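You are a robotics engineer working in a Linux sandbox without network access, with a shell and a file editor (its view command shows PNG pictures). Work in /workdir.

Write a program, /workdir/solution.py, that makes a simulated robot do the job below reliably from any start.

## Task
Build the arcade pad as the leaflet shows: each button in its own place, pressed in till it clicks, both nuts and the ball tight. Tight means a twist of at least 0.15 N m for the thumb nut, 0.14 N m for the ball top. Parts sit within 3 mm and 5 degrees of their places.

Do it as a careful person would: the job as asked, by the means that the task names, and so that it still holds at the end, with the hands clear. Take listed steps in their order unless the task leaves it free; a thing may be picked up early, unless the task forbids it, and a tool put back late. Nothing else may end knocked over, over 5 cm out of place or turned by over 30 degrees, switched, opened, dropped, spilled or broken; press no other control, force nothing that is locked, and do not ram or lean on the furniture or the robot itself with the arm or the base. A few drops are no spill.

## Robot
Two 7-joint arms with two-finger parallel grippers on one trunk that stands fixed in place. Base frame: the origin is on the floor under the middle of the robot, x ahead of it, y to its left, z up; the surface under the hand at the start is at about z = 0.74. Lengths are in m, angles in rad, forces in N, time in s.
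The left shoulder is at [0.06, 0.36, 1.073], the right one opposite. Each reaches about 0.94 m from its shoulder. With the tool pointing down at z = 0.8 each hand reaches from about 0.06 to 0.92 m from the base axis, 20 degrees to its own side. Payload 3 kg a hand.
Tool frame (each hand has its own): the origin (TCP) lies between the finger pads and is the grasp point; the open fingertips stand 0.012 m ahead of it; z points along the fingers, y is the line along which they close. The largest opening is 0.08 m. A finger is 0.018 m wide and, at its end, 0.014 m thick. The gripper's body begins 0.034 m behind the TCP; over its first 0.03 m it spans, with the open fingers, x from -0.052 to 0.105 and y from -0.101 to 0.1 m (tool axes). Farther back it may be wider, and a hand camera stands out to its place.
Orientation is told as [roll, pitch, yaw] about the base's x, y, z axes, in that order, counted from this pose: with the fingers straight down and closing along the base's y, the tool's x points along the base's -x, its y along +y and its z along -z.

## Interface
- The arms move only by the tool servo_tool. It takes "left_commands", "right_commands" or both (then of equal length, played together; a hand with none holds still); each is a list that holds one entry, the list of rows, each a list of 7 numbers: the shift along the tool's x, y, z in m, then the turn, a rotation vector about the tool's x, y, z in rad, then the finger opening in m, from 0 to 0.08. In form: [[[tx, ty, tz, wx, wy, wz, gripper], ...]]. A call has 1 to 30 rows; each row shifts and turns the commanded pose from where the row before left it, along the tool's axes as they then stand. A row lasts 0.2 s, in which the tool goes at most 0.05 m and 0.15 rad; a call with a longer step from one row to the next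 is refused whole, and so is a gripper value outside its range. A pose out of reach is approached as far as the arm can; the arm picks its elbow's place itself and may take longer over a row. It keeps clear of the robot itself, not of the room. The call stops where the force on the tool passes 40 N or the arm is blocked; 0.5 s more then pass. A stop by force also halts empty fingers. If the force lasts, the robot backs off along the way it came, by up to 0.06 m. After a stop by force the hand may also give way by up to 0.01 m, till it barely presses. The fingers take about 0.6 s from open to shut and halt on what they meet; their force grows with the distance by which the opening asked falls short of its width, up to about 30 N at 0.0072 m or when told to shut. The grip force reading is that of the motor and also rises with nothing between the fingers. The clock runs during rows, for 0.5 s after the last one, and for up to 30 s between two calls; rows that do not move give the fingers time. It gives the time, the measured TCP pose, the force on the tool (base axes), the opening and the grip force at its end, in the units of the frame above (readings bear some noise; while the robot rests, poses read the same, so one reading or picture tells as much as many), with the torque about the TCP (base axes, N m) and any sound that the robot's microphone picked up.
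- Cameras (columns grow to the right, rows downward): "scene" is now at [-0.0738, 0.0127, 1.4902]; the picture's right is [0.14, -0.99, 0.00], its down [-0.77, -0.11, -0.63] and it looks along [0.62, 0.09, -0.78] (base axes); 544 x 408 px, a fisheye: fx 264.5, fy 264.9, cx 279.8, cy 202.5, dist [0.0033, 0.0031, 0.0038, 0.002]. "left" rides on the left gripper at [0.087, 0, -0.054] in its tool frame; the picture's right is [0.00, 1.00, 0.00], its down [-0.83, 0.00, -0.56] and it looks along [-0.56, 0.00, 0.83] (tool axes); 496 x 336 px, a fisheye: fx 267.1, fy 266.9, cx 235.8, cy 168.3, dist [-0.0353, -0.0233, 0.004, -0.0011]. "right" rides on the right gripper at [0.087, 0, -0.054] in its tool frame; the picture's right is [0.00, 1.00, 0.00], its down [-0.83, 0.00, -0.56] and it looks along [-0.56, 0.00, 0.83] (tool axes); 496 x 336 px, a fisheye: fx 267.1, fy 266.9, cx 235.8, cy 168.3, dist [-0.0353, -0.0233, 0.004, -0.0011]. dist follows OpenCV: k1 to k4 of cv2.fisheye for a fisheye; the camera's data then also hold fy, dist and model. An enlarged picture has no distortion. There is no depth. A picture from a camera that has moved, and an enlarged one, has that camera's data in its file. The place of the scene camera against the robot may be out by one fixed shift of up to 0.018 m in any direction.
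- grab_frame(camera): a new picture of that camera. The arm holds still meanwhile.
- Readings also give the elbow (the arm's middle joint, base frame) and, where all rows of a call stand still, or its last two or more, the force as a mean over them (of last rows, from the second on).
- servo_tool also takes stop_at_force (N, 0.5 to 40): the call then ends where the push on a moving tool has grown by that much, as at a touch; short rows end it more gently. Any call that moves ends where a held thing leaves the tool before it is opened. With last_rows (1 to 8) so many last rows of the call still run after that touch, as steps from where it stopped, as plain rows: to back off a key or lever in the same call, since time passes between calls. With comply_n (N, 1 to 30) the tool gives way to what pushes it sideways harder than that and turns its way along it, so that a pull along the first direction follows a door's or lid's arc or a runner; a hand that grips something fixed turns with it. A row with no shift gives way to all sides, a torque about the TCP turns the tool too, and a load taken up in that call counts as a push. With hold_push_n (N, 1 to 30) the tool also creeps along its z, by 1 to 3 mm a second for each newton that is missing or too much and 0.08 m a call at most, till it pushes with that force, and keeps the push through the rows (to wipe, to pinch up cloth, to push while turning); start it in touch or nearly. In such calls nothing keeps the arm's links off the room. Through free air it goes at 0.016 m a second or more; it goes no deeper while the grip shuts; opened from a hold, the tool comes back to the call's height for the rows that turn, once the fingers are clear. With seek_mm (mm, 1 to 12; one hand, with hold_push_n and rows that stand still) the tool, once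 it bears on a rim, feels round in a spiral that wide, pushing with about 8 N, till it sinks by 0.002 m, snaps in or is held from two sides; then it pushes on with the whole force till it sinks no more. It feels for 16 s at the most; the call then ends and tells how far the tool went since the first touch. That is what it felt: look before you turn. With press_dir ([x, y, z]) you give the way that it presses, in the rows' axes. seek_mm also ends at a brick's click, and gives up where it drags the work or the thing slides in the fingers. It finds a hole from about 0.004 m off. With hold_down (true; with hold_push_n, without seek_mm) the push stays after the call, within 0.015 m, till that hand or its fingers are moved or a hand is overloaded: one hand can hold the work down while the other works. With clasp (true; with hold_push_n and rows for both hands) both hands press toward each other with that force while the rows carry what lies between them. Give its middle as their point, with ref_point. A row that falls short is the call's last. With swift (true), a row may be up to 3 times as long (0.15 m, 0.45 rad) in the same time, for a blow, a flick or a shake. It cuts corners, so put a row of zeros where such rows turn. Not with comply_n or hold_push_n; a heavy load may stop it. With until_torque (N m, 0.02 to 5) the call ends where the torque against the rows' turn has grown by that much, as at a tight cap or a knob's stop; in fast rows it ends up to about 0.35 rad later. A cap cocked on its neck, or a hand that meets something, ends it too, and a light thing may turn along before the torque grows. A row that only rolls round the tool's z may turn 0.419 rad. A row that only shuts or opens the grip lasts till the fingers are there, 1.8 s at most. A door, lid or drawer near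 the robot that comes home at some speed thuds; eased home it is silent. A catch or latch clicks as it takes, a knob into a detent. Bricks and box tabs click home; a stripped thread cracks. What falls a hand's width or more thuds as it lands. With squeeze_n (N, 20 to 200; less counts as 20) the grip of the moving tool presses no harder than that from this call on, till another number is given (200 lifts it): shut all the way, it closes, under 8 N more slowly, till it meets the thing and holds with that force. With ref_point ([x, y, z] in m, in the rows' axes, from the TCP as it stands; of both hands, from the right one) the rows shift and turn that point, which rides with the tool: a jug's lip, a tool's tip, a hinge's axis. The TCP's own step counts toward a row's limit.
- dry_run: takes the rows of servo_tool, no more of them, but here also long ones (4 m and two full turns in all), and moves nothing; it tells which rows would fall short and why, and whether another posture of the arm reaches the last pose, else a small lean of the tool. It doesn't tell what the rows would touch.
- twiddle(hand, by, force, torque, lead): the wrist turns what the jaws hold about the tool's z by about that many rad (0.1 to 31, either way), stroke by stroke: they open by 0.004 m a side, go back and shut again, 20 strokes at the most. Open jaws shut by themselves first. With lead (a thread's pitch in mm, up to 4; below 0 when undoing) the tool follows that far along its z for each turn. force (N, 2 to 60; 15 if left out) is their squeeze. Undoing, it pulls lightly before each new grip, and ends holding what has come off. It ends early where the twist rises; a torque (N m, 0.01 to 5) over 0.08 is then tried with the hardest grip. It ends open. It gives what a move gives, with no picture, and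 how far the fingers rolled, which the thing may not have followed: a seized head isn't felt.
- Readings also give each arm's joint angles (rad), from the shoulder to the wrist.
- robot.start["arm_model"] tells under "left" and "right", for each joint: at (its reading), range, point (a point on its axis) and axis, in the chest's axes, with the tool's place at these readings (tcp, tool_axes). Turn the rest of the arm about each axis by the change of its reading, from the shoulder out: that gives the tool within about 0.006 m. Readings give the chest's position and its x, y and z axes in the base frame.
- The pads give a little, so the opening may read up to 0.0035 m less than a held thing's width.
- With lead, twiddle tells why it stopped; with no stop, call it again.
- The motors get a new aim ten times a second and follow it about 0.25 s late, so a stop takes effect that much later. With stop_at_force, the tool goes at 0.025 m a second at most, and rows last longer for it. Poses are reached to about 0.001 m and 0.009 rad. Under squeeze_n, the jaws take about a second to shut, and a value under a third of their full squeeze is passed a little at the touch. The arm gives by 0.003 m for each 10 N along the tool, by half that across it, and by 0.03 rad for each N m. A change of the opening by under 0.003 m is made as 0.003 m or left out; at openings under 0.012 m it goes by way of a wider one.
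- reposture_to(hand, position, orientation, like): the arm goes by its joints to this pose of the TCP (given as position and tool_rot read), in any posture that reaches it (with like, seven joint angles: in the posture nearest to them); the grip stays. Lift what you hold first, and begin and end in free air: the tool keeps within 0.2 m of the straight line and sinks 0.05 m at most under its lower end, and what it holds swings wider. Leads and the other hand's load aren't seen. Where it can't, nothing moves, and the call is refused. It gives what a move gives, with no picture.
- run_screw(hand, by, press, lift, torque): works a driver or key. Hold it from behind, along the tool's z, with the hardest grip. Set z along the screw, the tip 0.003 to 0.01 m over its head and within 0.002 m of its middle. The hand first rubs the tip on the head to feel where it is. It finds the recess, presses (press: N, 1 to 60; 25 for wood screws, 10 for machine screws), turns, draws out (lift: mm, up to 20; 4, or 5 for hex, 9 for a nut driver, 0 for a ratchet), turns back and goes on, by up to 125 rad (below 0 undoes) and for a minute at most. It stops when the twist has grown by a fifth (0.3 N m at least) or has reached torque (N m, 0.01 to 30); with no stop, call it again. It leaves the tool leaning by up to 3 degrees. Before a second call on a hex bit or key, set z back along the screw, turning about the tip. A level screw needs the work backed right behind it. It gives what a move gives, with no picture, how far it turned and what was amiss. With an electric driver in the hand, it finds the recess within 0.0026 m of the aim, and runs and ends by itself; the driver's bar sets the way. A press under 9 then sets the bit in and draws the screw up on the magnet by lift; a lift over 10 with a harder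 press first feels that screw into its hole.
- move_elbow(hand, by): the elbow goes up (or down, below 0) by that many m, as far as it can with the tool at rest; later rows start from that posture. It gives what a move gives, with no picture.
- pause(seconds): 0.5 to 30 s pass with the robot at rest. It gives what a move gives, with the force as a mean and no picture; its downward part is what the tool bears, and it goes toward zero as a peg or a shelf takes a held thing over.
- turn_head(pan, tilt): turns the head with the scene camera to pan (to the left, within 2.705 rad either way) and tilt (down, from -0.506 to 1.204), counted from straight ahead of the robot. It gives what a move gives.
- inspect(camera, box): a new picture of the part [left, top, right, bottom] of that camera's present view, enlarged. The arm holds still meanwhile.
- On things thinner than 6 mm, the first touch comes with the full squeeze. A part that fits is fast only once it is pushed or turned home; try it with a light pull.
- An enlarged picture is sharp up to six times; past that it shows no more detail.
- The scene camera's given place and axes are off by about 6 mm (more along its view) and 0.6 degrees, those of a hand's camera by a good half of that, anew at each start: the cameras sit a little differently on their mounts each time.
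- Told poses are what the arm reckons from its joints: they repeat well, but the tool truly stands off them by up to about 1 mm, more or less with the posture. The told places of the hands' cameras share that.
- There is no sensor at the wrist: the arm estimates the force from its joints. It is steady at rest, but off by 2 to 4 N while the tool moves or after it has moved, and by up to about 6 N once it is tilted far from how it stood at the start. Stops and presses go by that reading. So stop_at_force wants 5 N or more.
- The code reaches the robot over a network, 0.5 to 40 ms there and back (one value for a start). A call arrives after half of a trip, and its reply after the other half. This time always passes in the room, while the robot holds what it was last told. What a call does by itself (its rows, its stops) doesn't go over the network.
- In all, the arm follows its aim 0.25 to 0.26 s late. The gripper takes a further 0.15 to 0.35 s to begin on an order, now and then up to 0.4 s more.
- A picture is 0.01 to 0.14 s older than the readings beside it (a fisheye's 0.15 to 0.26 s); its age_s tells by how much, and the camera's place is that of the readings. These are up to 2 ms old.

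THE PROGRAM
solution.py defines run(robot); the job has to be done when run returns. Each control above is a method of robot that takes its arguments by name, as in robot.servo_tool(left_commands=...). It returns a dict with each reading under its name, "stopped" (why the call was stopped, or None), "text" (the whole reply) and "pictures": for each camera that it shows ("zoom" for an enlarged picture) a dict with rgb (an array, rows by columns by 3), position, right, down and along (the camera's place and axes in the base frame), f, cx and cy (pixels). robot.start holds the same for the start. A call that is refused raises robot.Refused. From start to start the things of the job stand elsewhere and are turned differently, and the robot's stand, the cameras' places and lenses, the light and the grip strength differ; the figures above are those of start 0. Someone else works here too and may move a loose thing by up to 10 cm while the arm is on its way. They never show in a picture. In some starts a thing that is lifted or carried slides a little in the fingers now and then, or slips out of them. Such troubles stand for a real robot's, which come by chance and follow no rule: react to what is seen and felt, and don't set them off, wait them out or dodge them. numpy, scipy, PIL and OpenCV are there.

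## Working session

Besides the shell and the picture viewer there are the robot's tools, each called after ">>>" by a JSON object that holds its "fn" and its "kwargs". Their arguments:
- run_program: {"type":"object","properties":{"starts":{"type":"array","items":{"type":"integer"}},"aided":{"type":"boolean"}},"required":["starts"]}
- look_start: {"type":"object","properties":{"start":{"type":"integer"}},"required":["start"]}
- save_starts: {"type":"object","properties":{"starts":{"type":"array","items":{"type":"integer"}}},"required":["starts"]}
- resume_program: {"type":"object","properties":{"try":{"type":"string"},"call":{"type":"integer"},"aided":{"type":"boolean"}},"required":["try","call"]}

Start 0 reads:
clock: 0.0
left_position: [0.5448, 0.2203, 1.0418]
left_tool_rot: [0.0, 0.0, -0.002]
left_wrist_force: [0.0, 0.0, 0.0]
left_moment: [0.0, 0.0, 0.0]
left_gripper_width: 0.08
left_grip_force: 0.1
left_joint angles: [0.18, -0.096, 0.098, 2.26, 0.01, 0.977, 0.271]
left_elbow: [0.1092, 0.343, 1.3951]
right_position: [0.6097, -0.1804, 1.0961]
right_tool_rot: [0.0, 0.0, 0.0]
right_wrist_force: [0.0, 0.0, 0.0]
right_moment: [0.0, 0.0, 0.0]
right_gripper_width: 0.08
right_grip_force: 0.0
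right_joint angles: [0.234, 0.075, 0.086, 1.909, -0.007, 1.157, 0.321]
right_elbow: [0.1611, -0.329, 1.3819]
chest position: [0.0, 0.0, 1.073]
chest axes: [[1.0, -0.0002, 0.0], [0.0002, 1.0, 0.0], [0.0, 0.0, 1.0]]
head pan, tilt: [0.14, 0.892]
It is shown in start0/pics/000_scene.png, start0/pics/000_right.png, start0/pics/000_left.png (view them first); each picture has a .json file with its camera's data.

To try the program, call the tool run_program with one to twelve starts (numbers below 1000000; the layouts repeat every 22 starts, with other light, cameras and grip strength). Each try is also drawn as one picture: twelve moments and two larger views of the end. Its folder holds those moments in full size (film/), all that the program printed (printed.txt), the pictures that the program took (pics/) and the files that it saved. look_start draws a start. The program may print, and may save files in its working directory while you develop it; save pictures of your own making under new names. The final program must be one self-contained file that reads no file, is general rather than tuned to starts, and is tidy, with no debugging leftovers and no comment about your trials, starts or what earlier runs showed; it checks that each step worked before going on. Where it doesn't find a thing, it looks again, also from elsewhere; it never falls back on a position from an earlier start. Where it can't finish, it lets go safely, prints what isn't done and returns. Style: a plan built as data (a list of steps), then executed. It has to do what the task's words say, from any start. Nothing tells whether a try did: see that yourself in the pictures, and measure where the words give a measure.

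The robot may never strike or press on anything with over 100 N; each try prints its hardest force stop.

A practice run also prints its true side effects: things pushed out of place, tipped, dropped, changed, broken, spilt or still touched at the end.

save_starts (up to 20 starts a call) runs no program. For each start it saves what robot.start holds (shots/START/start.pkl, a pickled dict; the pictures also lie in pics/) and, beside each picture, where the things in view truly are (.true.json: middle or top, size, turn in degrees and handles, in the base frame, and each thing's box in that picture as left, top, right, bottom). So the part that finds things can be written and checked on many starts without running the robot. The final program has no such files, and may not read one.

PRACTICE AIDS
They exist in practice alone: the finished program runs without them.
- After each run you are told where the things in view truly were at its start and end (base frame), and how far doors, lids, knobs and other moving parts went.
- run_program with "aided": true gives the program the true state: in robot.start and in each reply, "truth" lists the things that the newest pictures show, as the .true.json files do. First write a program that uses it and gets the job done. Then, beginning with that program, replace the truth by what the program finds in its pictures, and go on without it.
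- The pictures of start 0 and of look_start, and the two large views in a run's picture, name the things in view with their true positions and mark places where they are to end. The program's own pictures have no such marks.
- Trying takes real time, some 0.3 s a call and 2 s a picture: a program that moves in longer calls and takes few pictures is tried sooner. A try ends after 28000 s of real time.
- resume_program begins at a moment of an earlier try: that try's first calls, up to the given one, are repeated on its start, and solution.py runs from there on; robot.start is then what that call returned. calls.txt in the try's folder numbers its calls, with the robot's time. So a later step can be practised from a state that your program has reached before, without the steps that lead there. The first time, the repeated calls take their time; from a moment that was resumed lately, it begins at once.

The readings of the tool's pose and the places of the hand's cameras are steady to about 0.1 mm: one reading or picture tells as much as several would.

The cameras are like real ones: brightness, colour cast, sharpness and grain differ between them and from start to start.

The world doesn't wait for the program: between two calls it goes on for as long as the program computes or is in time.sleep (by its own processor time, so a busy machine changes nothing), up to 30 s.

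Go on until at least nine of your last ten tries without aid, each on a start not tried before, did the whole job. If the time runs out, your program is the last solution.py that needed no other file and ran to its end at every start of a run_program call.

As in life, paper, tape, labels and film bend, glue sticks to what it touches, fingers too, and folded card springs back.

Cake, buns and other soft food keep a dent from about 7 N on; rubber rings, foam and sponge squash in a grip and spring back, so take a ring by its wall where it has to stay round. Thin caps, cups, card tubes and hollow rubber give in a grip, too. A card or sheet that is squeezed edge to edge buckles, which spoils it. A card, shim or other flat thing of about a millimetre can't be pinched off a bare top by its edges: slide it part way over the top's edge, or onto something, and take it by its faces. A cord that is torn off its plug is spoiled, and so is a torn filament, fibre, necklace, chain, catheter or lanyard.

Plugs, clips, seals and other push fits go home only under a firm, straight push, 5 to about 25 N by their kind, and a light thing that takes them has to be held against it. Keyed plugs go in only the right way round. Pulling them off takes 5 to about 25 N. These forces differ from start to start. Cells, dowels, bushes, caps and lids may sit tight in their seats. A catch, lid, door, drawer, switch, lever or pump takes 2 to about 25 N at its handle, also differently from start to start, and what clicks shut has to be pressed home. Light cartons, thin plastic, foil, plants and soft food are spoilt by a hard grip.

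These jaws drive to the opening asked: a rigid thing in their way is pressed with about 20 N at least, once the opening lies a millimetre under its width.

```bash
cd /workdir; ls -laR . | head -50; cat start0/pics/*.json; nproc; free -g; python3 -c "import cv2, scipy, numpy; print(cv2.__version__, scipy.__version__, numpy.__version__)"
```

```text
.:
total 16
drwxr-xr-x  4 agent agent 4096 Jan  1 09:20 .
drwxr-xr-x 22 root  root  4096 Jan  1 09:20 ..
drwxr-xr-x  2 agent agent 4096 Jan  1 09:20 pics
drwxr-xr-x  3 agent agent 4096 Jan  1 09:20 start0

./pics:
total 8
drwxr-xr-x 2 agent agent 4096 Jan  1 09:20 .
drwxr-xr-x 4 agent agent 4096 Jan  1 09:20 ..

./start0:
total 12
drwxr-xr-x 3 agent agent 4096 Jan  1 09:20 .
drwxr-xr-x 4 agent agent 4096 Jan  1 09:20 ..
drwxr-xr-x 2 agent agent 4096 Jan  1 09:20 pics

./start0/pics:
total 900
drwxr-xr-x 2 agent agent   4096 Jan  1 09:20 .
drwxr-xr-x 3 agent agent   4096 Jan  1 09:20 ..
-rw-r--r-- 1 agent agent    271 Jan  1  1970 000_left.json
-rw-r--r-- 1 agent agent 276217 Jan  1  1970 000_left.png
-rw-r--r-- 1 agent agent    271 Jan  1  1970 000_right.json
-rw-r--r-- 1 agent agent 255936 Jan  1  1970 000_right.png
-rw-r--r-- 1 agent agent    273 Jan  1  1970 000_scene.json
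-rw-r--r-- 1 agent agent 360449 Jan  1  1970 000_scene.png
{"position": [0.4584, 0.2211, 1.0943], "right": [0.0013, 1.0, 0.0005], "down": [0.827, -0.0014, 0.5622], "along": [0.5622, -0.0004, -0.827], "f": 267.1, "cx": 235.8, "cy": 168.3, "fy": 266.9, "dist": [-0.0353, -0.0233, 0.004, -0.0011], "model": "fisheye", "age_s": 0.187}{"position": [0.5238, -0.1795, 1.149], "right": [0.0002, 1.0, -0.0], "down": [0.8264, -0.0001, 0.5631], "along": [0.5631, -0.0002, -0.8264], "f": 267.1, "cx": 235.8, "cy": 168.3, "fy": 266.9, "dist": [-0.0353, -0.0233, 0.004, -0.0011], "model": "fisheye", "age_s": 0.179}{"position": [-0.0738, 0.0127, 1.4902], "right": [0.1387, -0.9903, 0.0], "down": [-0.7703, -0.1079, -0.6285], "along": [0.6224, 0.0872, -0.7778], "f": 264.5, "cx": 279.8, "cy": 202.5, "fy": 264.9, "dist": [0.0033, 0.0031, 0.0038, 0.002], "model": "fisheye", "age_s": 0.229}2
               total        used        free      shared  buff/cache   available
Mem:               3           0           3           0           0           3
Swap:              0           0           0
4.12.0 1.16.1 2.3.5
```

View /workdir/start0/pics/000_scene.png

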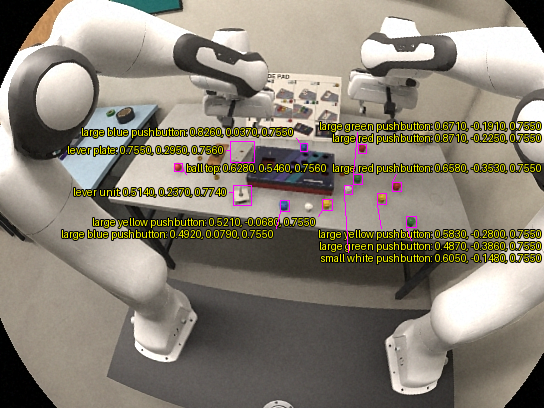

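View /workdir/start0/pics/000_right.png

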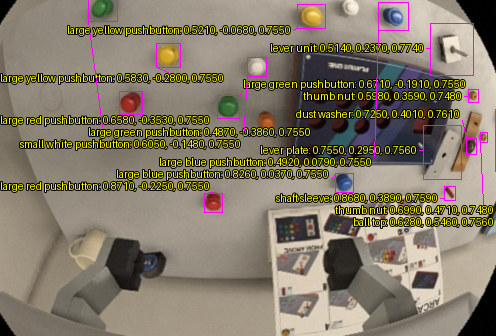

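View /workdir/start0/pics/000_left.png

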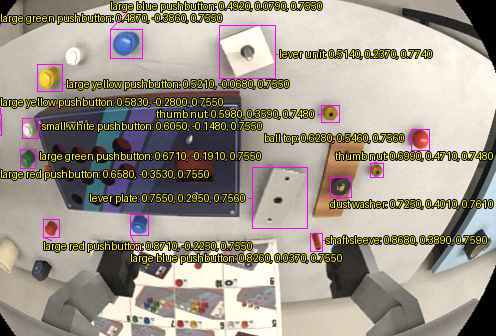

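>>> {"fn": "save_starts", "kwargs": {"starts": [0,1,2,3,4,5,6,7,8,9,10]}}

```text
shots/0: start.pkl, pics/000_scene.true.json, pics/000_right.true.json, pics/000_left.true.json
shots/1: start.pkl, pics/000_scene.true.json, pics/000_right.true.json, pics/000_left.true.json
shots/2: start.pkl, pics/000_scene.true.json, pics/000_right.true.json, pics/000_left.true.json
shots/3: start.pkl, pics/000_scene.true.json, pics/000_right.true.json, pics/000_left.true.json
shots/4: start.pkl, pics/000_scene.true.json, pics/000_right.true.json, pics/000_left.true.json
shots/5: start.pkl, pics/000_scene.true.json, pics/000_right.true.json, pics/000_left.true.json
shots/6: start.pkl, pics/000_scene.true.json, pics/000_right.true.json, pics/000_left.true.json
shots/7: start.pkl, pics/000_scene.true.json, pics/000_right.true.json, pics/000_left.true.json
shots/8: start.pkl, pics/000_scene.true.json, pics/000_right.true.json, pics/000_left.true.json
shots/9: start.pkl, pics/000_scene.true.json, pics/000_right.true.json, pics/000_left.true.json
shots/10: start.pkl, pics/000_scene.true.json, pics/000_right.true.json, pics/000_left.true.json
```

```bash
cd /workdir; ls -R shots | head -40; cat shots/0/pics/*scene.true.json
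```

```text
shots:
0
1
10
2
3
4
5
6
7
8
9

shots/0:
pics
start.pkl

shots/0/pics:
000_left.json
000_left.png
000_left.true.json
000_right.json
000_right.png
000_right.true.json
000_scene.json
000_scene.png
000_scene.true.json

shots/1:
pics
start.pkl

shots/1/pics:
000_left.json
000_left.png
000_left.true.json
000_right.json
000_right.png
000_right.true.json
000_scene.json
{"time_s": 0.0, "things": [{"name": "lever unit", "centre": [0.514, 0.237, 0.774], "size": [0.052, 0.052, 0.069], "yaw": 23.0, "tilt": 0, "foot_top_z": [0.74, 0.809], "box": [233, 185, 251, 205]}, {"name": "lever plate", "centre": [0.755, 0.295, 0.756], "size": [0.056, 0.124, 0.005], "yaw": -103.0, "tilt": 0, "foot_top_z": [0.754, 0.759], "box": [230, 141, 254, 162]}, {"name": "shaft sleeve", "centre": [0.868, 0.389, 0.759], "size": [0.014, 0.014, 0.038], "yaw": 29.0, "tilt": 0, "foot_top_z": [0.74, 0.778]}, {"name": "dust washer", "centre": [0.725, 0.401, 0.761], "size": [0.038, 0.038, 0.003], "yaw": -90.0, "tilt": 0, "foot_top_z": [0.76, 0.763]}, {"name": "thumb nut", "centre": [0.699, 0.471, 0.748], "size": [0.021, 0.021, 0.016], "yaw": -132.0, "tilt": 0, "foot_top_z": [0.74, 0.756]}, {"name": "thumb nut", "centre": [0.598, 0.359, 0.748], "size": [0.021, 0.021, 0.016], "yaw": -83.0, "tilt": 0, "foot_top_z": [0.74, 0.756]}, {"name": "ball top", "centre": [0.628, 0.546, 0.756], "size": [0.035, 0.035, 0.033], "yaw": 116.0, "tilt": 0, "foot_top_z": [0.74, 0.773], "box": [174, 163, 182, 171]}, {"name": "large red pushbutton", "centre": [0.871, -0.225, 0.755], "size": [0.033, 0.033, 0.03], "yaw": 130.0, "tilt": 0, "foot_top_z": [0.74, 0.771], "box": [358, 144, 366, 153]}, {"name": "large red pushbutton", "centre": [0.658, -0.353, 0.755], "size": [0.033, 0.033, 0.03], "yaw": -135.0, "tilt": 0, "foot_top_z":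 [0.74, 0.771], "box": [392, 182, 401, 191]}, {"name": "large yellow pushbutton", "centre": [0.521, -0.068, 0.755], "size": [0.033, 0.033, 0.03], "yaw": -70.0, "tilt": 0, "foot_top_z": [0.74, 0.771], "box": [322, 199, 332, 210]}, {"name": "large yellow pushbutton", "centre": [0.583, -0.28, 0.755], "size": [0.033, 0.033, 0.03], "yaw": 149.0, "tilt": 0, "foot_top_z": [0.74, 0.771], "box": [377, 193, 386, 204]}, {"name": "large green pushbutton", "centre": [0.487, -0.386, 0.755], "size": [0.033, 0.033, 0.03], "yaw": 113.0, "tilt": 0, "foot_top_z": [0.74, 0.771], "box": [406, 216, 416, 227]}, {"name": "large green pushbutton", "centre": [0.671, -0.191, 0.755], "size": [0.033, 0.033, 0.03], "yaw": -60.0, "tilt": 0, "foot_top_z": [0.74, 0.771], "box": [353, 174, 362, 184]}, {"name": "large blue pushbutton", "centre": [0.826, 0.037, 0.755], "size": [0.033, 0.033, 0.03], "yaw": 29.0, "tilt": 0, "foot_top_z": [0.74, 0.771], "box": [300, 143, 307, 151]}, {"name": "large blue pushbutton", "centre": [0.492, 0.079, 0.755], "size": [0.033, 0.033, 0.03], "yaw": 17.0, "tilt": 0, "foot_top_z": [0.74, 0.771], "box": [280, 200, 289, 211]}, {"name": "small white pushbutton", "centre": [0.605, -0.148, 0.755], "size": [0.027, 0.027, 0.03], "yaw": 54.0, "tilt": 0, "foot_top_z": [0.74, 0.771], "box": [344, 185, 352, 194]}]}
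```

```bash
cd /workdir; python3 -c "
import pickle, json
s=pickle.load(open('shots/0/start.pkl','rb'))
for k,v in s.items():
    if k=='pictures':
        for c,p in v.items(): print(c,{a:(b if a!='rgb' else b.shape) for a,b in p.items()})
    else: print(k, repr(v)[:2500])
for i in range(11):
    print('--',i)
    seen=set()
    for c in ['scene','left','right']:
        for t in json.load(open(f'shots/{i}/pics/000_{c}.true.json'))['things']:
            key=(t['name'],tuple(t['centre']))
            if key in seen: continue
            seen.add(key)
            print({k:v for k,v in t.items() if k!='box'}) if i<2 else None
"
python3 -c "
from PIL import Image
ims=[Image.open(f'/workdir/shots/{i}/pics/000_scene.png').crop((100,60,460,260)).resize((720,400),Image.LANCZOS) for i in range(8)]
M=Image.new('RGB',(1440,1600))
for i,im in enumerate(ims): M.paste(im,((i%2)*720,(i//2)*400))
M.save('/workdir/m.png')"

```

```text
stopped None
text 'clock: 0.0\nleft_position: [0.5448, 0.2203, 1.0418]\nleft_tool_rot: [0.0, 0.0, -0.002]\nleft_wrist_force: [0.0, 0.0, 0.0]\nleft_moment: [0.0, 0.0, 0.0]\nleft_gripper_width: 0.08\nleft_grip_force: 0.1\nleft_joint angles: [0.18, -0.096, 0.098, 2.26, 0.01, 0.977, 0.271]\nleft_elbow: [0.1092, 0.343, 1.3951]\nright_position: [0.6097, -0.1804, 1.0961]\nright_tool_rot: [0.0, 0.0, 0.0]\nright_wrist_force: [0.0, 0.0, 0.0]\nright_moment: [0.0, 0.0, 0.0]\nright_gripper_width: 0.08\nright_grip_force: 0.0\nright_joint angles: [0.234, 0.075, 0.086, 1.909, -0.007, 1.157, 0.321]\nright_elbow: [0.1611, -0.329, 1.3819]\nchest position: [0.0, 0.0, 1.073]\nchest axes: [[1.0, -0.0002, 0.0], [0.0002, 1.0, 0.0], [0.0, 0.0, 1.0]]\nhead pan, tilt: [0.14, 0.892]'
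clock 0.0
left_position [0.5448, 0.2203, 1.0418]
left_tool_rot [0.0, 0.0, -0.002]
left_wrist_force [0.0, 0.0, 0.0]
left_moment [0.0, 0.0, 0.0]
left_gripper_width 0.08
left_grip_force 0.1
left_joint angles [0.18, -0.096, 0.098, 2.26, 0.01, 0.977, 0.271]
left_elbow [0.1092, 0.343, 1.3951]
right_position [0.6097, -0.1804, 1.0961]
right_tool_rot [0.0, 0.0, 0.0]
right_wrist_force [0.0, 0.0, 0.0]
right_moment [0.0, 0.0, 0.0]
right_gripper_width 0.08
right_grip_force 0.0
right_joint angles [0.234, 0.075, 0.086, 1.909, -0.007, 1.157, 0.321]
right_elbow [0.1611, -0.329, 1.3819]
chest position [0.0, 0.0, 1.073]
chest axes [[1.0, -0.0002, 0.0], [0.0002, 1.0, 0.0], [0.0, 0.0, 1.0]]
head pan, tilt [0.14, 0.892]
scene {'position': array([-0.0738,  0.0127,  1.4902]), 'right': array([ 0.1387, -0.9903,  0.    ]), 'down': array([-0.7703, -0.1079, -0.6285]), 'along': array([ 0.6224,  0.0872, -0.7778]), 'f': 264.5, 'cx': 279.8, 'cy': 202.5, 'fy': 264.9, 'dist': array([0.0033, 0.0031, 0.0038, 0.002 ]), 'model': 'fisheye', 'age_s': 0.229, 'rgb': (408, 544, 3)}
right {'position': array([ 0.5238, -0.1795,  1.149 ]), 'right': array([ 2.e-04,  1.e+00, -0.e+00]), 'down': array([ 8.264e-01, -1.000e-04,  5.631e-01]), 'along': array([ 5.631e-01, -2.000e-04, -8.264e-01]), 'f': 267.1, 'cx': 235.8, 'cy': 168.3, 'fy': 266.9, 'dist': array([-0.0353, -0.0233,  0.004 , -0.0011]), 'model': 'fisheye', 'age_s': 0.179, 'rgb': (336, 496, 3)}
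left {'position': array([0.4584, 0.2211, 1.0943]), 'right': array([1.3e-03, 1.0e+00, 5.0e-04]), 'down': array([ 0.827 , -0.0014,  0.5622]), 'along': array([ 5.622e-01, -4.000e-04, -8.270e-01]), 'f': 267.1, 'cx': 235.8, 'cy': 168.3, 'fy': 266.9, 'dist': array([-0.0353, -0.0233,  0.004 , -0.0011]), 'model': 'fisheye', 'age_s': 0.187, 'rgb': (336, 496, 3)}
arm_model {'left': {'at': [0.18029, -0.09529, 0.09809, 2.25968, 0.011, 0.97738, 0.27018], 'range': [[-2.86234, 2.86234], [-1.72788, 1.72788], [-2.86234, 2.86234], [0.10472, 3.03687], [-2.86234, 2.86234], [-0.57596, 3.12414], [-3.64774, 2.07694]], 'point': [[0.06, 0.36, 0.0], [0.06, 0.36, 0.0], [0.0304, 0.3654, 0.3146], [0.1094, 0.3428, 0.3224], [0.4602, 0.2442, 0.1758], [0.4602, 0.2442, 0.1758], [0.5449, 0.2206, 0.0687]], 'axis': [[0.0, 0.0, -1.0], [0.1792, 0.9838, 0.0], [0.0935, -0.017, -0.9955], [0.2743, 0.9616, 0.0093], [-0.7983, 0.2223, 0.5597], [0.2683, 0.9633, 0.0002], [0.0006, -0.0004, 1.0]], 'slides': [False, False, False, False, False, False, False], 'tcp': [0.5448, 0.2206, -0.0313], 'tool_axes': [[-1.0, 0.0015, 0.0006], [0.0015, 1.0, 0.0004], [-0.0006, 0.0004, -1.0]]}, 'right': {'at': [0.23387, 0.07505, 0.08482, 1.91009, -0.00716, 1.1568, 0.32114], 'range': [[-2.86234, 2.86234], [-1.72788, 1.72788], [-2.86234, 2.86234], [0.10472, 3.03687], [-2.86234, 2.86234], [-0.57596, 3.12414], [-3.64774, 2.07694]], 'point': [[0.06, -0.36, 0.0], [0.06, -0.36, 0.0], [0.083, -0.3545, 0.3151], [0.1612, -0.3287, 0.309], [0.5264, -0.2078, 0.23], [0.5264, -0.2078, 0.23], [0.6099, -0.1801, 0.123]], 'axis': [[0.0, 0.0, 1.0], [-0.2317, 0.9728, 0.0], [0.0729, 0.0174, 0.9972], [-0.313, 0.9497, 0.0063], [0.8687, 0.289, -0.4023], [-0.3157, 0.9488, -0.0003], [0.0001, -0.0002, -1.0]], 'slides': [False, False, False, False, False, False, False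], 'tcp': [0.6099, -0.1801, 0.023], 'tool_axes': [[-1.0, 0.0, -0.0001], [0.0, 1.0, -0.0002], [0.0001, -0.0002, -1.0]]}}
-- 0
{'name': 'lever unit', 'centre': [0.514, 0.237, 0.774], 'size': [0.052, 0.052, 0.069], 'yaw': 23.0, 'tilt': 0, 'foot_top_z': [0.74, 0.809]}
{'name': 'lever plate', 'centre': [0.755, 0.295, 0.756], 'size': [0.056, 0.124, 0.005], 'yaw': -103.0, 'tilt': 0, 'foot_top_z': [0.754, 0.759]}
{'name': 'shaft sleeve', 'centre': [0.868, 0.389, 0.759], 'size': [0.014, 0.014, 0.038], 'yaw': 29.0, 'tilt': 0, 'foot_top_z': [0.74, 0.778]}
{'name': 'dust washer', 'centre': [0.725, 0.401, 0.761], 'size': [0.038, 0.038, 0.003], 'yaw': -90.0, 'tilt': 0, 'foot_top_z': [0.76, 0.763]}
{'name': 'thumb nut', 'centre': [0.699, 0.471, 0.748], 'size': [0.021, 0.021, 0.016], 'yaw': -132.0, 'tilt': 0, 'foot_top_z': [0.74, 0.756]}
{'name': 'thumb nut', 'centre': [0.598, 0.359, 0.748], 'size': [0.021, 0.021, 0.016], 'yaw': -83.0, 'tilt': 0, 'foot_top_z': [0.74, 0.756]}
{'name': 'ball top', 'centre': [0.628, 0.546, 0.756], 'size': [0.035, 0.035, 0.033], 'yaw': 116.0, 'tilt': 0, 'foot_top_z': [0.74, 0.773]}
{'name': 'large red pushbutton', 'centre': [0.871, -0.225, 0.755], 'size': [0.033, 0.033, 0.03], 'yaw': 130.0, 'tilt': 0, 'foot_top_z': [0.74, 0.771]}
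{'name': 'large red pushbutton', 'centre': [0.658, -0.353, 0.755], 'size': [0.033, 0.033, 0.03], 'yaw': -135.0, 'tilt': 0, 'foot_top_z': [0.74, 0.771]}
{'name': 'large yellow pushbutton', 'centre': [0.521, -0.068, 0.755], 'size': [0.033, 0.033, 0.03], 'yaw': -70.0, 'tilt': 0, 'foot_top_z': [0.74, 0.771]}
{'name': 'large yellow pushbutton', 'centre': [0.583, -0.28, 0.755], 'size': [0.033, 0.033, 0.03], 'yaw': 149.0, 'tilt': 0, 'foot_top_z': [0.74, 0.771]}
{'name': 'large green pushbutton', 'centre': [0.487, -0.386, 0.755], 'size': [0.033, 0.033, 0.03], 'yaw': 113.0, 'tilt': 0, 'foot_top_z': [0.74, 0.771]}
{'name': 'large green pushbutton', 'centre': [0.671, -0.191, 0.755], 'size': [0.033, 0.033, 0.03], 'yaw': -60.0, 'tilt': 0, 'foot_top_z': [0.74, 0.771]}
{'name': 'large blue pushbutton', 'centre': [0.826, 0.037, 0.755], 'size': [0.033, 0.033, 0.03], 'yaw': 29.0, 'tilt': 0, 'foot_top_z': [0.74, 0.771]}
{'name': 'large blue pushbutton', 'centre': [0.492, 0.079, 0.755], 'size': [0.033, 0.033, 0.03], 'yaw': 17.0, 'tilt': 0, 'foot_top_z': [0.74, 0.771]}
{'name': 'small white pushbutton', 'centre': [0.605, -0.148, 0.755], 'size': [0.027, 0.027, 0.03], 'yaw': 54.0, 'tilt': 0, 'foot_top_z': [0.74, 0.771]}
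-- 1
{'name': 'lever unit', 'centre': [0.52, 0.28, 0.774], 'size': [0.052, 0.052, 0.069], 'yaw': 33.0, 'tilt': 0, 'foot_top_z': [0.74, 0.809]}
{'name': 'lever plate', 'centre': [0.732, 0.275, 0.756], 'size': [0.056, 0.124, 0.005], 'yaw': -77.0, 'tilt': 0, 'foot_top_z': [0.754, 0.759]}
{'name': 'shaft sleeve', 'centre': [0.531, 0.43, 0.759], 'size': [0.014, 0.014, 0.038], 'yaw': 10.0, 'tilt': 0, 'foot_top_z': [0.74, 0.778]}
{'name': 'dust washer', 'centre': [0.721, 0.373, 0.761], 'size': [0.038, 0.038, 0.003], 'yaw': -89.0, 'tilt': 0, 'foot_top_z': [0.76, 0.763]}
{'name': 'thumb nut', 'centre': [0.488, 0.109, 0.748], 'size': [0.021, 0.021, 0.016], 'yaw': -141.0, 'tilt': 0, 'foot_top_z': [0.74, 0.756]}
{'name': 'thumb nut', 'centre': [0.805, 0.161, 0.748], 'size': [0.021, 0.021, 0.016], 'yaw': 77.0, 'tilt': 0, 'foot_top_z': [0.74, 0.756]}
{'name': 'ball top', 'centre': [0.549, 0.375, 0.756], 'size': [0.035, 0.035, 0.033], 'yaw': -8.0, 'tilt': 0, 'foot_top_z': [0.74, 0.773]}
{'name': 'large red pushbutton', 'centre': [0.632, -0.211, 0.755], 'size': [0.033, 0.033, 0.03], 'yaw': 129.0, 'tilt': 0, 'foot_top_z': [0.74, 0.771]}
{'name': 'large red pushbutton', 'centre': [0.511, -0.322, 0.755], 'size': [0.033, 0.033, 0.03], 'yaw': 52.0, 'tilt': 0, 'foot_top_z': [0.74, 0.771]}
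{'name': 'large yellow pushbutton', 'centre': [0.871, -0.175, 0.755], 'size': [0.033, 0.033, 0.03], 'yaw': -136.0, 'tilt': 0, 'foot_top_z': [0.74, 0.771]}
{'name': 'large yellow pushbutton', 'centre': [0.677, -0.282, 0.755], 'size': [0.033, 0.033, 0.03], 'yaw': -140.0, 'tilt': 0, 'foot_top_z': [0.74, 0.771]}
{'name': 'large green pushbutton', 'centre': [0.765, -0.424, 0.755], 'size': [0.033, 0.033, 0.03], 'yaw': 127.0, 'tilt': 0, 'foot_top_z': [0.74, 0.771]}
{'name': 'large green pushbutton', 'centre': [0.934, -0.259, 0.755], 'size': [0.033, 0.033, 0.03], 'yaw': 88.0, 'tilt': 0, 'foot_top_z': [0.74, 0.771]}
{'name': 'large blue pushbutton', 'centre': [0.809, 0.005, 0.755], 'size': [0.033, 0.033, 0.03], 'yaw': -12.0, 'tilt': 0, 'foot_top_z': [0.74, 0.771]}
{'name': 'large blue pushbutton', 'centre': [0.532, -0.244, 0.755], 'size': [0.033, 0.033, 0.03], 'yaw': -22.0, 'tilt': 0, 'foot_top_z': [0.74, 0.771]}
{'name': 'small white pushbutton', 'centre': [0.681, -0.369, 0.755], 'size': [0.027, 0.027, 0.03], 'yaw': -139.0, 'tilt': 0, 'foot_top_z': [0.74, 0.771]}
-- 2
-- 3
-- 4
-- 5
-- 6
-- 7
-- 8
-- 9
-- 10
```

View /workdir/m.png

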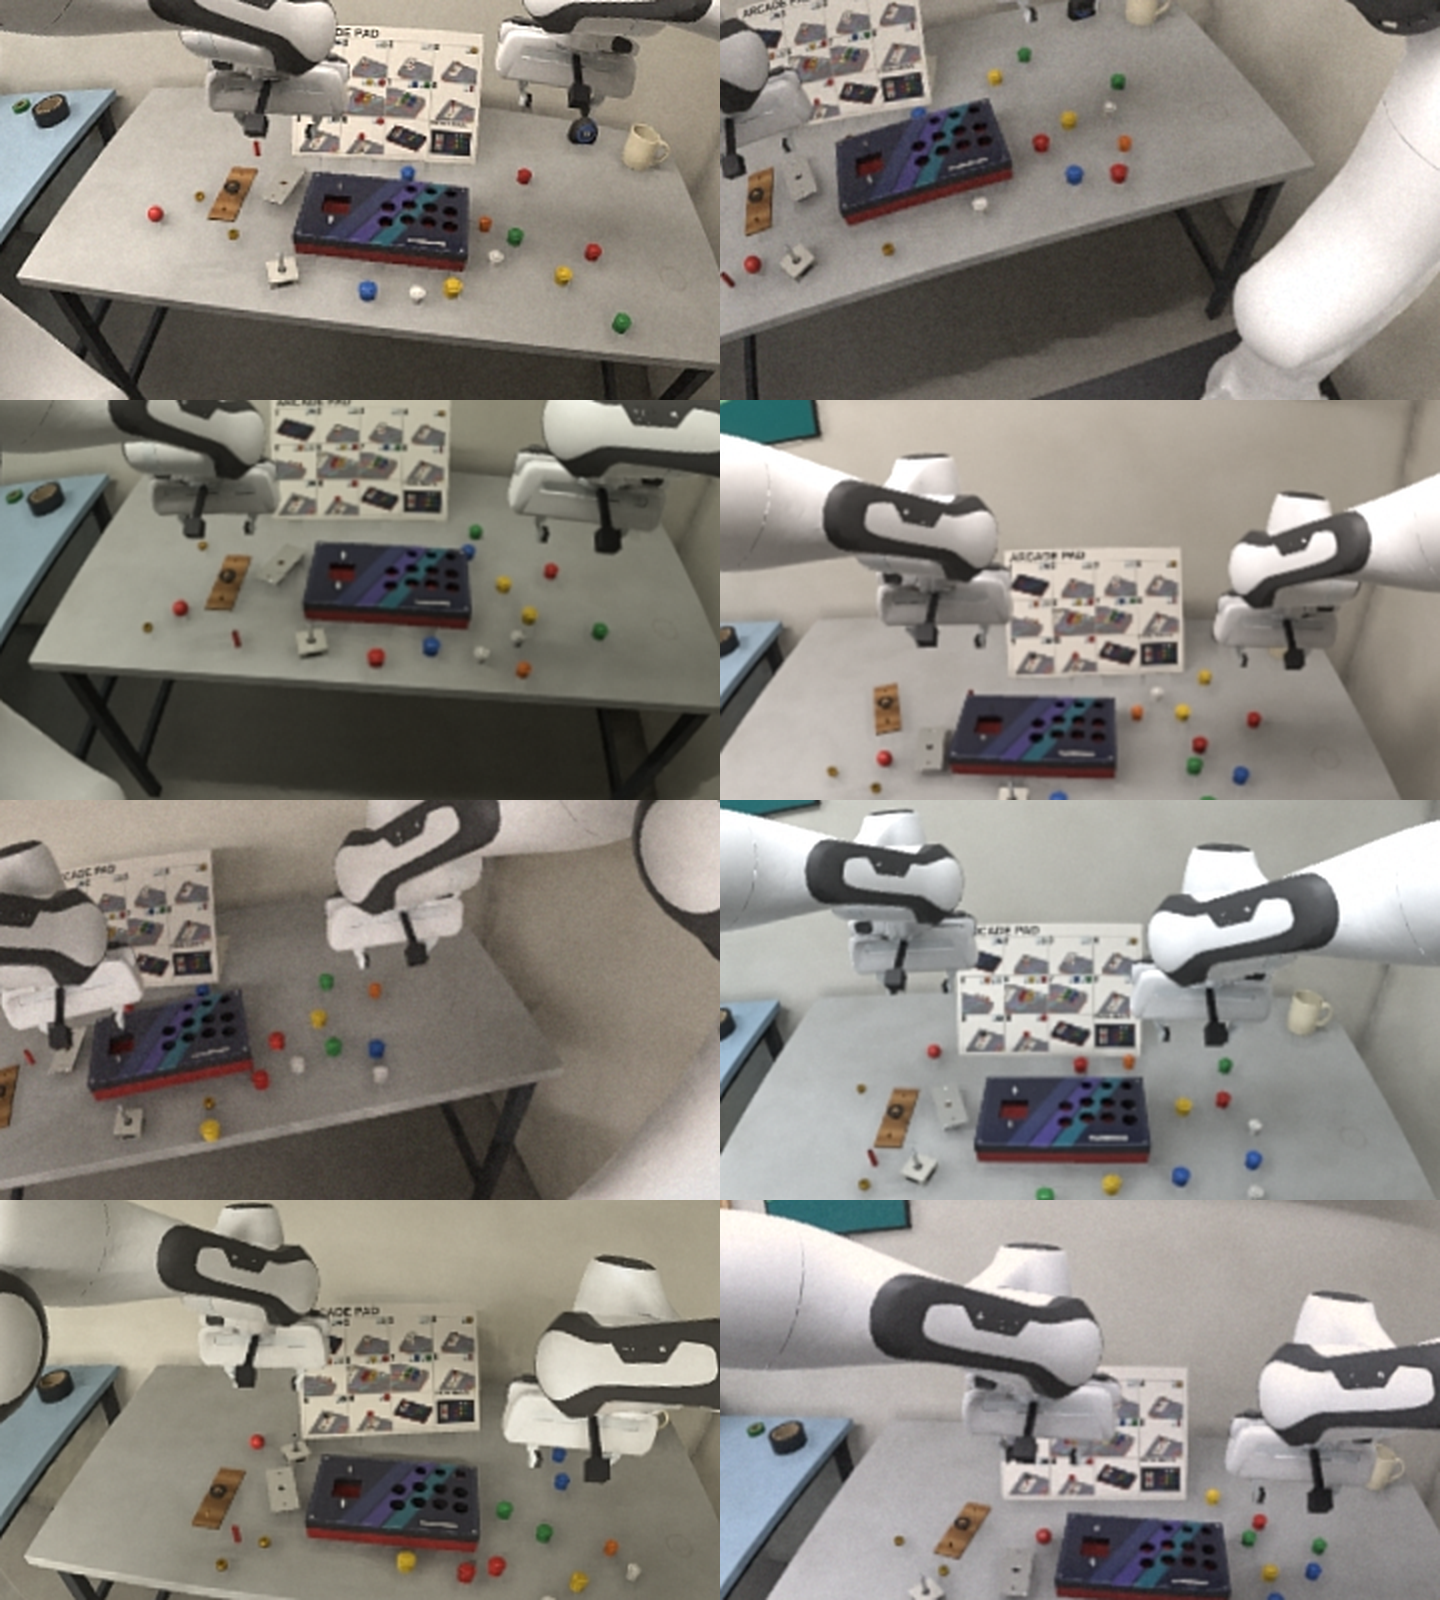

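```bash
cd /workdir; cat > solution.py <<'EOF'
import numpy as np, cv2, json, os, pickle
from scipy.spatial.transform import Rotation as Ro
R0=np.diag([-1.,1,-1])
def rot(rpy): return Ro.from_euler('xyz',rpy).as_matrix()@R0
class B:
    def __init__(s,robot):
        s.r=robot; s.last=robot.start; s.g={'left':.08,'right':.08}
    def pose(s,h): return np.array(s.last[h+'_position']),rot(s.last[h+'_tool_rot'])
    def go(s,h,p,R,g=None,**kw):
        if g is not None: s.g[h]=g
        p0,Ra=s.pose(h); p=np.array(p,float)
        w=Ro.from_matrix(Ra.T@R).as_rotvec()
        n=int(max(np.linalg.norm(p-p0)/.04,np.linalg.norm(w)/.13))+1
        rows=[];Rc=Ra
        for i in range(n):
            rows.append([*(Rc.T@(p-p0)/n),*(w/n),s.g[h]]); Rc=Rc@Ro.from_rotvec(w/n).as_matrix()
        for i in range(0,n,30):
            s.last=s.r.servo_tool(**{h+'_commands':[[[float(x) for x in r] for r in rows[i:i+30]]]},**kw)
        return s.last
def run(robot):
    print(os.getcwd(), [a for a in dir(robot) if not a.startswith('__')])
    print(robot.start.get('truth'))
    b=B(robot)
    b.go('left',[.55,.42,1.05],rot([0,0,0]))
    r=b.go('right',[.80,.05,1.0],rot([0,-0.35,0]))
    print(r['text'], r.keys(), r['pictures'].keys())
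    r=robot.grab_frame(camera='right'); print(r['text'], r.keys())
    for box in [[100,40,250,160],[230,40,380,160],[100,130,250,250],[230,130,380,250]]:
        r=robot.inspect(camera='right',box=box)
        print({k:(v if k!='rgb' else v.shape) for k,v in r['pictures']['zoom'].items()})
    r=robot.inspect(camera='scene',box=[230,60,350,150])
    print(r['text'])
    print(r.get('truth'))
EOF
```

```text
(no output)
```

>>> {"fn": "run_program", "kwargs": {"starts": [0], "aided": true}}

```text
start 0: the program ran to its end; ended at 5 s after 8 calls; force stops 0; side effects: none; picture: runs/002_start0/film.png
truly, at the start (base frame, m): lever unit middle [0.514, 0.237, 0.774], turned 23.0 degrees; lever plate middle [0.755, 0.295, 0.756], turned -103.0 degrees; shaft sleeve middle [0.868, 0.389, 0.759], turned 29.0 degrees; dust washer middle [0.725, 0.401, 0.761], turned -90.0 degrees; thumb nut middle [0.699, 0.471, 0.748], turned -132.0 degrees; thumb nut middle [0.598, 0.359, 0.748], turned -83.0 degrees; ball top middle [0.628, 0.546, 0.756], turned 116.0 degrees; large red pushbutton middle [0.871, -0.225, 0.755], turned 130.0 degrees; large red pushbutton middle [0.658, -0.353, 0.755], turned -135.0 degrees; large yellow pushbutton middle [0.521, -0.068, 0.755], turned -70.0 degrees; large yellow pushbutton middle [0.583, -0.28, 0.755], turned 149.0 degrees; large green pushbutton middle [0.487, -0.386, 0.755], turned 113.0 degrees; large green pushbutton middle [0.671, -0.191, 0.755], turned -60.0 degrees; large blue pushbutton middle [0.826, 0.037, 0.755], turned 29.0 degrees; large blue pushbutton middle [0.492, 0.079, 0.755], turned 17.0 degrees; small white pushbutton middle [0.605, -0.148, 0.755], turned 54.0 degrees
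truly, at the end (base frame, m): lever unit middle [0.514, 0.237, 0.774], turned 23.0 degrees; lever plate middle [0.755, 0.295, 0.756], turned -103.0 degrees; shaft sleeve middle [0.868, 0.389, 0.759], turned 29.0 degrees; dust washer middle [0.725, 0.401, 0.761], turned -90.0 degrees; thumb nut middle [0.699, 0.471, 0.748], turned -132.0 degrees; thumb nut middle [0.598, 0.359, 0.748], turned -83.0 degrees; ball top middle [0.628, 0.546, 0.756], turned 116.0 degrees; large red pushbutton middle [0.871, -0.225, 0.755], turned 130.0 degrees; large red pushbutton middle [0.658, -0.353, 0.755], turned -135.0 degrees; large yellow pushbutton middle [0.521, -0.068, 0.755], turned -70.0 degrees; large yellow pushbutton middle [0.583, -0.28, 0.755], turned 149.0 degrees; large green pushbutton middle [0.487, -0.386, 0.755], turned 113.0 degrees; large green pushbutton middle [0.671, -0.191, 0.755], turned -60.0 degrees; large blue pushbutton middle [0.826, 0.037, 0.755], turned 29.0 degrees; large blue pushbutton middle [0.492, 0.079, 0.755], turned 17.0 degrees; small white pushbutton middle [0.605, -0.148, 0.755], turned 54.0 degrees
01]), 'f': 752.3, 'cx': 16.8, 'cy': 173.5, 'age_s': 0.189, 'rgb': (496, 496, 3)}
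4.01 times; it has an f, cx and cy of its own
[{'name': 'lever unit', 'centre': [0.514, 0.237, 0.774], 'size': [0.052, 0.052, 0.069], 'yaw': 23.0, 'tilt': 0, 'foot_top_z': [0.74, 0.809]}, {'name': 'lever plate', 'centre': [0.755, 0.295, 0.756], 'size': [0.056, 0.124, 0.005], 'yaw': -103.0, 'tilt': 0, 'foot_top_z': [0.754, 0.759]}, {'name': 'shaft sleeve', 'centre': [0.868, 0.389, 0.759], 'size': [0.014, 0.014, 0.038], 'yaw': 29.0, 'tilt': 0, 'foot_top_z': [0.74, 0.778]}, {'name': 'dust washer', 'centre': [0.725, 0.401, 0.761], 'size': [0.038, 0.038, 0.003], 'yaw': -90.0, 'tilt': 0, 'foot_top_z': [0.76, 0.763]}, {'name': 'thumb nut', 'centre': [0.699, 0.471, 0.748], 'size': [0.021, 0.021, 0.016], 'yaw': -132.0, 'tilt': 0, 'foot_top_z': [0.74, 0.756]}, {'name': 'thumb nut', 'centre': [0.598, 0.359, 0.748], 'size': [0.021, 0.021, 0.016], 'yaw': -83.0, 'tilt': 0, 'foot_top_z': [0.74, 0.756]}, {'name': 'ball top', 'centre': [0.628, 0.546, 0.756], 'size': [0.035, 0.035, 0.033], 'yaw': 116.0, 'tilt': 0, 'foot_top_z': [0.74, 0.773]}, {'name': 'large red pushbutton', 'centre': [0.871, -0.225, 0.755], 'size': [0.033, 0.033, 0.03], 'yaw': 130.0, 'tilt': 0, 'foot_top_z': [0.74, 0.771]}, {'name': 'large red pushbutton', 'centre': [0.658, -0.353, 0.755], 'size': [0.033, 0.033, 0.03], 'yaw': -135.0, 'tilt': 0, 'foot_top_z': [0.74, 0.771]}, {'name': 'large yellow pushbutton', 'centre': [0.521, -0.068, 0.755], 'size': [0.033, 0.033, 0.03], 'yaw': -70.0, 'tilt': 0, 'foot_top_z': [0.74, 0.771]}, {'name': 'large yellow pushbutton', 'centre': [0.583, -0.28, 0.755], 'size': [0.033, 0.033, 0.03], 'yaw': 149.0, 'tilt': 0, 'foot_top_z': [0.74, 0.771]}, {'name': 'large green pushbutton', 'centre': [0.487, -0.386, 0.755], 'size': [0.033, 0.033, 0.03], 'yaw': 113.0, 'tilt': 0, 'foot_top_z': [0.74,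 0.771]}, {'name': 'large green pushbutton', 'centre': [0.671, -0.191, 0.755], 'size': [0.033, 0.033, 0.03], 'yaw': -60.0, 'tilt': 0, 'foot_top_z': [0.74, 0.771]}, {'name': 'large blue pushbutton', 'centre': [0.826, 0.037, 0.755], 'size': [0.033, 0.033, 0.03], 'yaw': 29.0, 'tilt': 0, 'foot_top_z': [0.74, 0.771]}, {'name': 'large blue pushbutton', 'centre': [0.492, 0.079, 0.755], 'size': [0.033, 0.033, 0.03], 'yaw': 17.0, 'tilt': 0, 'foot_top_z': [0.74, 0.771]}, {'name': 'small white pushbutton', 'centre': [0.605, -0.148, 0.755], 'size': [0.027, 0.027, 0.03], 'yaw': 54.0, 'tilt': 0, 'foot_top_z': [0.74, 0.771]}]
```

```bash
cd /workdir; ls -R runs/002_start0; cut -c1-700 runs/002_start0/printed.txt; cat runs/002_start0/calls.txt | cut -c1-200
```

```text
runs/002_start0:
calls.txt
film
film.png
pics
printed.txt
solution.py

runs/002_start0/film:
00_0s.png
01_0s.png
02_0s.png
03_5s.png
04_5s.png
05_5s.png
06_5s.png
07_5s.png
08_5s.png
09_5s.png
10_5s.png
11_5s.png

runs/002_start0/pics:
000_left.json
000_left.png
000_right.json
000_right.png
000_scene.json
000_scene.png
004_right.json
004_right.png
005_zoom.json
005_zoom.png
006_zoom.json
006_zoom.png
007_zoom.json
007_zoom.png
008_zoom.json
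008_zoom.png
009_zoom.json
009_zoom.png
/workdir/runs/002_start0 ['Refused', '_answer', '_n', 'start']
[{'name': 'lever unit', 'centre': [0.514, 0.237, 0.774], 'size': [0.052, 0.052, 0.069], 'yaw': 23.0, 'tilt': 0, 'foot_top_z': [0.74, 0.809]}, {'name': 'lever plate', 'centre': [0.755, 0.295, 0.756], 'size': [0.056, 0.124, 0.005], 'yaw': -103.0, 'tilt': 0, 'foot_top_z': [0.754, 0.759]}, {'name': 'shaft sleeve', 'centre': [0.868, 0.389, 0.759], 'size': [0.014, 0.014, 0.038], 'yaw': 29.0, 'tilt': 0, 'foot_top_z': [0.74, 0.778]}, {'name': 'dust washer', 'centre': [0.725, 0.401, 0.761], 'size': [0.038, 0.038, 0.003], 'yaw': -90.0, 'tilt': 0, 'foot_top_z': [0.76, 0.763]}, {'name': 'thumb nut', 'centre': [0.699, 0.471, 0.748], 'size': [0.021, 0.021, 0.016], 'yaw': -132.0, 'tilt': 0, 'foot_top_z': [
clock: 5.2
left_position: [0.5497, 0.4192, 1.05]
left_tool_rot: [0.0, 0.0, -0.002]
left_wrist_force: [1.0, 0.1, 0.3]
left_moment: [0.1, 0.22, -0.1]
left_gripper_width: 0.08
left_grip_force: 0.0
left_joint angles: [0.002, -0.138, -0.119, 2.285, -0.019, 0.995, -0.108]
left_elbow: [0.0981, 0.3698, 1.397]
right_position: [0.8007, 0.0499, 0.9999]
right_tool_rot: [0.002, -0.349, -0.002]
right_wrist_force: [-1.4, -1.0, 0.5]
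right_moment: [0.18, -0.21, -0.11]
right_gripper_width: 0.08
right_grip_force: 0.0
right_joint angles: [0.51, 0.983, 0.059, 0.824, -0.258, 1.044, 0.635]
right_elbow: [0.3269, -0.2049, 1.1799]
right joints allow a turn about the tool's z of: [1.571, -4.363]
chest position: [0.0, 0.0, 1.073]
chest axes: [[1.0, 0.0, 0.0], [0.0, 1.0, 0.0], [0.0, 0.0, 1.0]]
head pan, tilt: [0.14, 0.892] dict_keys(['stopped', 'text', 'clock', 'left_position', 'left_tool_rot', 'left_wrist_force', 'left_moment', 'left_gripper_width', 'left_grip_force', 'left_joint angles', 'left_elbow', 'right_position', 'right_tool_rot', 'right_wrist_force', 'right_moment', 'right_gripper_width', 'right_grip_force', 'right_joint angles', 'right_elbow', "right joints allow a turn about the tool's z of", 'chest position', 'chest axes', 'head pan, tilt', 'truth', 'pictures']) dict_keys([])
taken dict_keys(['stopped', 'text', 'taken', 'truth', 'pictures'])
{'position': array([0.7013, 0.0509, 1.02  ]), 'right': array([7.0e-04, 1.0e+00, 1.2e-03]), 'down': array([ 0.5843, -0.0014,  0.8115]), 'along': array([ 8.115e-01,  2.000e-04, -5.843e-01]), 'f': 717.5, 'cx': 454.0, 'cy': 473.6, 'age_s': 0.179, 'rgb': (496, 496, 3)}
{'position': array([0.7013, 0.0509, 1.02  ]), 'right': array([7.0e-04, 1.0e+00, 1.2e-03]), 'down': array([ 0.5843, -0.0014,  0.8115]), 'along': array([ 8.115e-01,  2.000e-04, -5.843e-01]), 'f': 699.8, 'cx': 16.4, 'cy': 472.0, 'age_s': 0.186, 'rgb': (496, 496, 3)}
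{'position': array([0.7013, 0.0509, 1.02  ]), 'right': array([7.0e-04, 1.0e+00, 1.2e-03]), 'down': array([ 0.5843, -0.0014,  0.8115]), 'along': array([ 8.115e-01,  2.000e-04, -5.843e-01]), 'f': 769.1, 'cx': 453.4, 'cy': 173.0, 'age_s': 0.182, 'rgb': (496, 496, 3)}
{'position': array([0.7013, 0.0509, 1.02  ]), 'right': array([6.0e-04, 1.0e+00, 1.2e-03]), 'down': array([ 0.5843, -0.0014,  0.8115]), 'along': array([ 8.115e-01,  2.000e-04, -5.843e-01]), 'f': 752.3, 'cx': 16.8, 'cy': 173.5, 'age_s': 0.189, 'rgb': (496, 496, 3)}
4.01 times; it has an f, cx and cy of its own
[{'name': 'lever unit', 'centre': [0.514, 0.237, 0.774], 'size': [0.052, 0.052, 0.069], 'yaw': 23.0, 'tilt': 0, 'foot_top_z': [0.74, 0.809]}, {'name': 'lever plate', 'centre': [0.755, 0.295, 0.756], 'size': [0.056, 0.124, 0.005], 'yaw': -103.0, 'tilt': 0, 'foot_top_z': [0.754, 0.759]}, {'name': 'shaft sleeve', 'centre': [0.868, 0.389, 0.759], 'size': [0.014, 0.014, 0.038], 'yaw': 29.0, 'tilt': 0, 'foot_top_z': [0.74, 0.778]}, {'name': 'dust washer', 'centre': [0.725, 0.401, 0.761], 'size': [0.038, 0.038, 0.003], 'yaw': -90.0, 'tilt': 0, 'foot_top_z': [0.76, 0.763]}, {'name': 'thumb nut', 'centre': [0.699, 0.471, 0.748], 'size': [0.021, 0.021, 0.016], 'yaw': -132.0, 'tilt': 0, 'foot_top_z': [
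1 2.3 s servo_tool
2 5.2 s servo_tool
3 5.2 s grab_frame
4 5.2 s inspect
5 5.3 s inspect
6 5.3 s inspect
7 5.3 s inspect
8 5.4 s inspect
```

View /workdir/runs/002_start0/film.png

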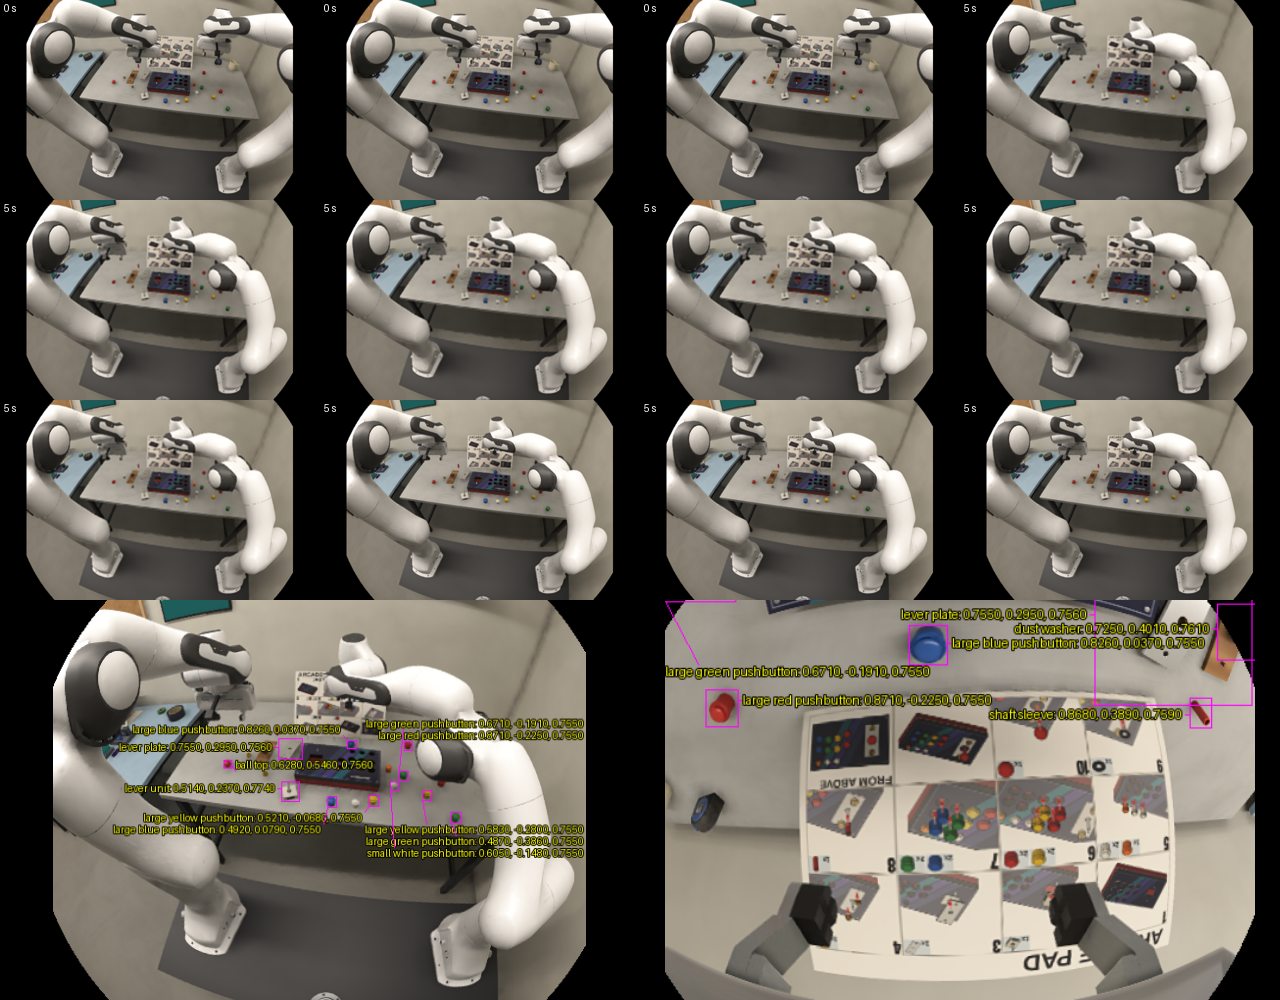

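```bash
cd /workdir; python3 - <<'EOF'
s=open('solution.py').read()
s=s[:s.index('def run')]
open('base0.py','w').write(s)
s+='''
def run(robot):
    b=B(robot)
    b.go('left',[.55,.45,1.05],rot([0,0,0]))
    r=b.go('right',[.82,.09,1.0],rot([0,-0.85,0]))
    print(r['text'])
    r=robot.grab_frame(camera='right')
    for y in (20,90,160):
        for x in (80,150,220,290):
            r=robot.inspect(camera='right',box=[x,y,x+100,y+100])
'''
open('solution.py','w').write(s)
EOF
```

```text
(no output)
```

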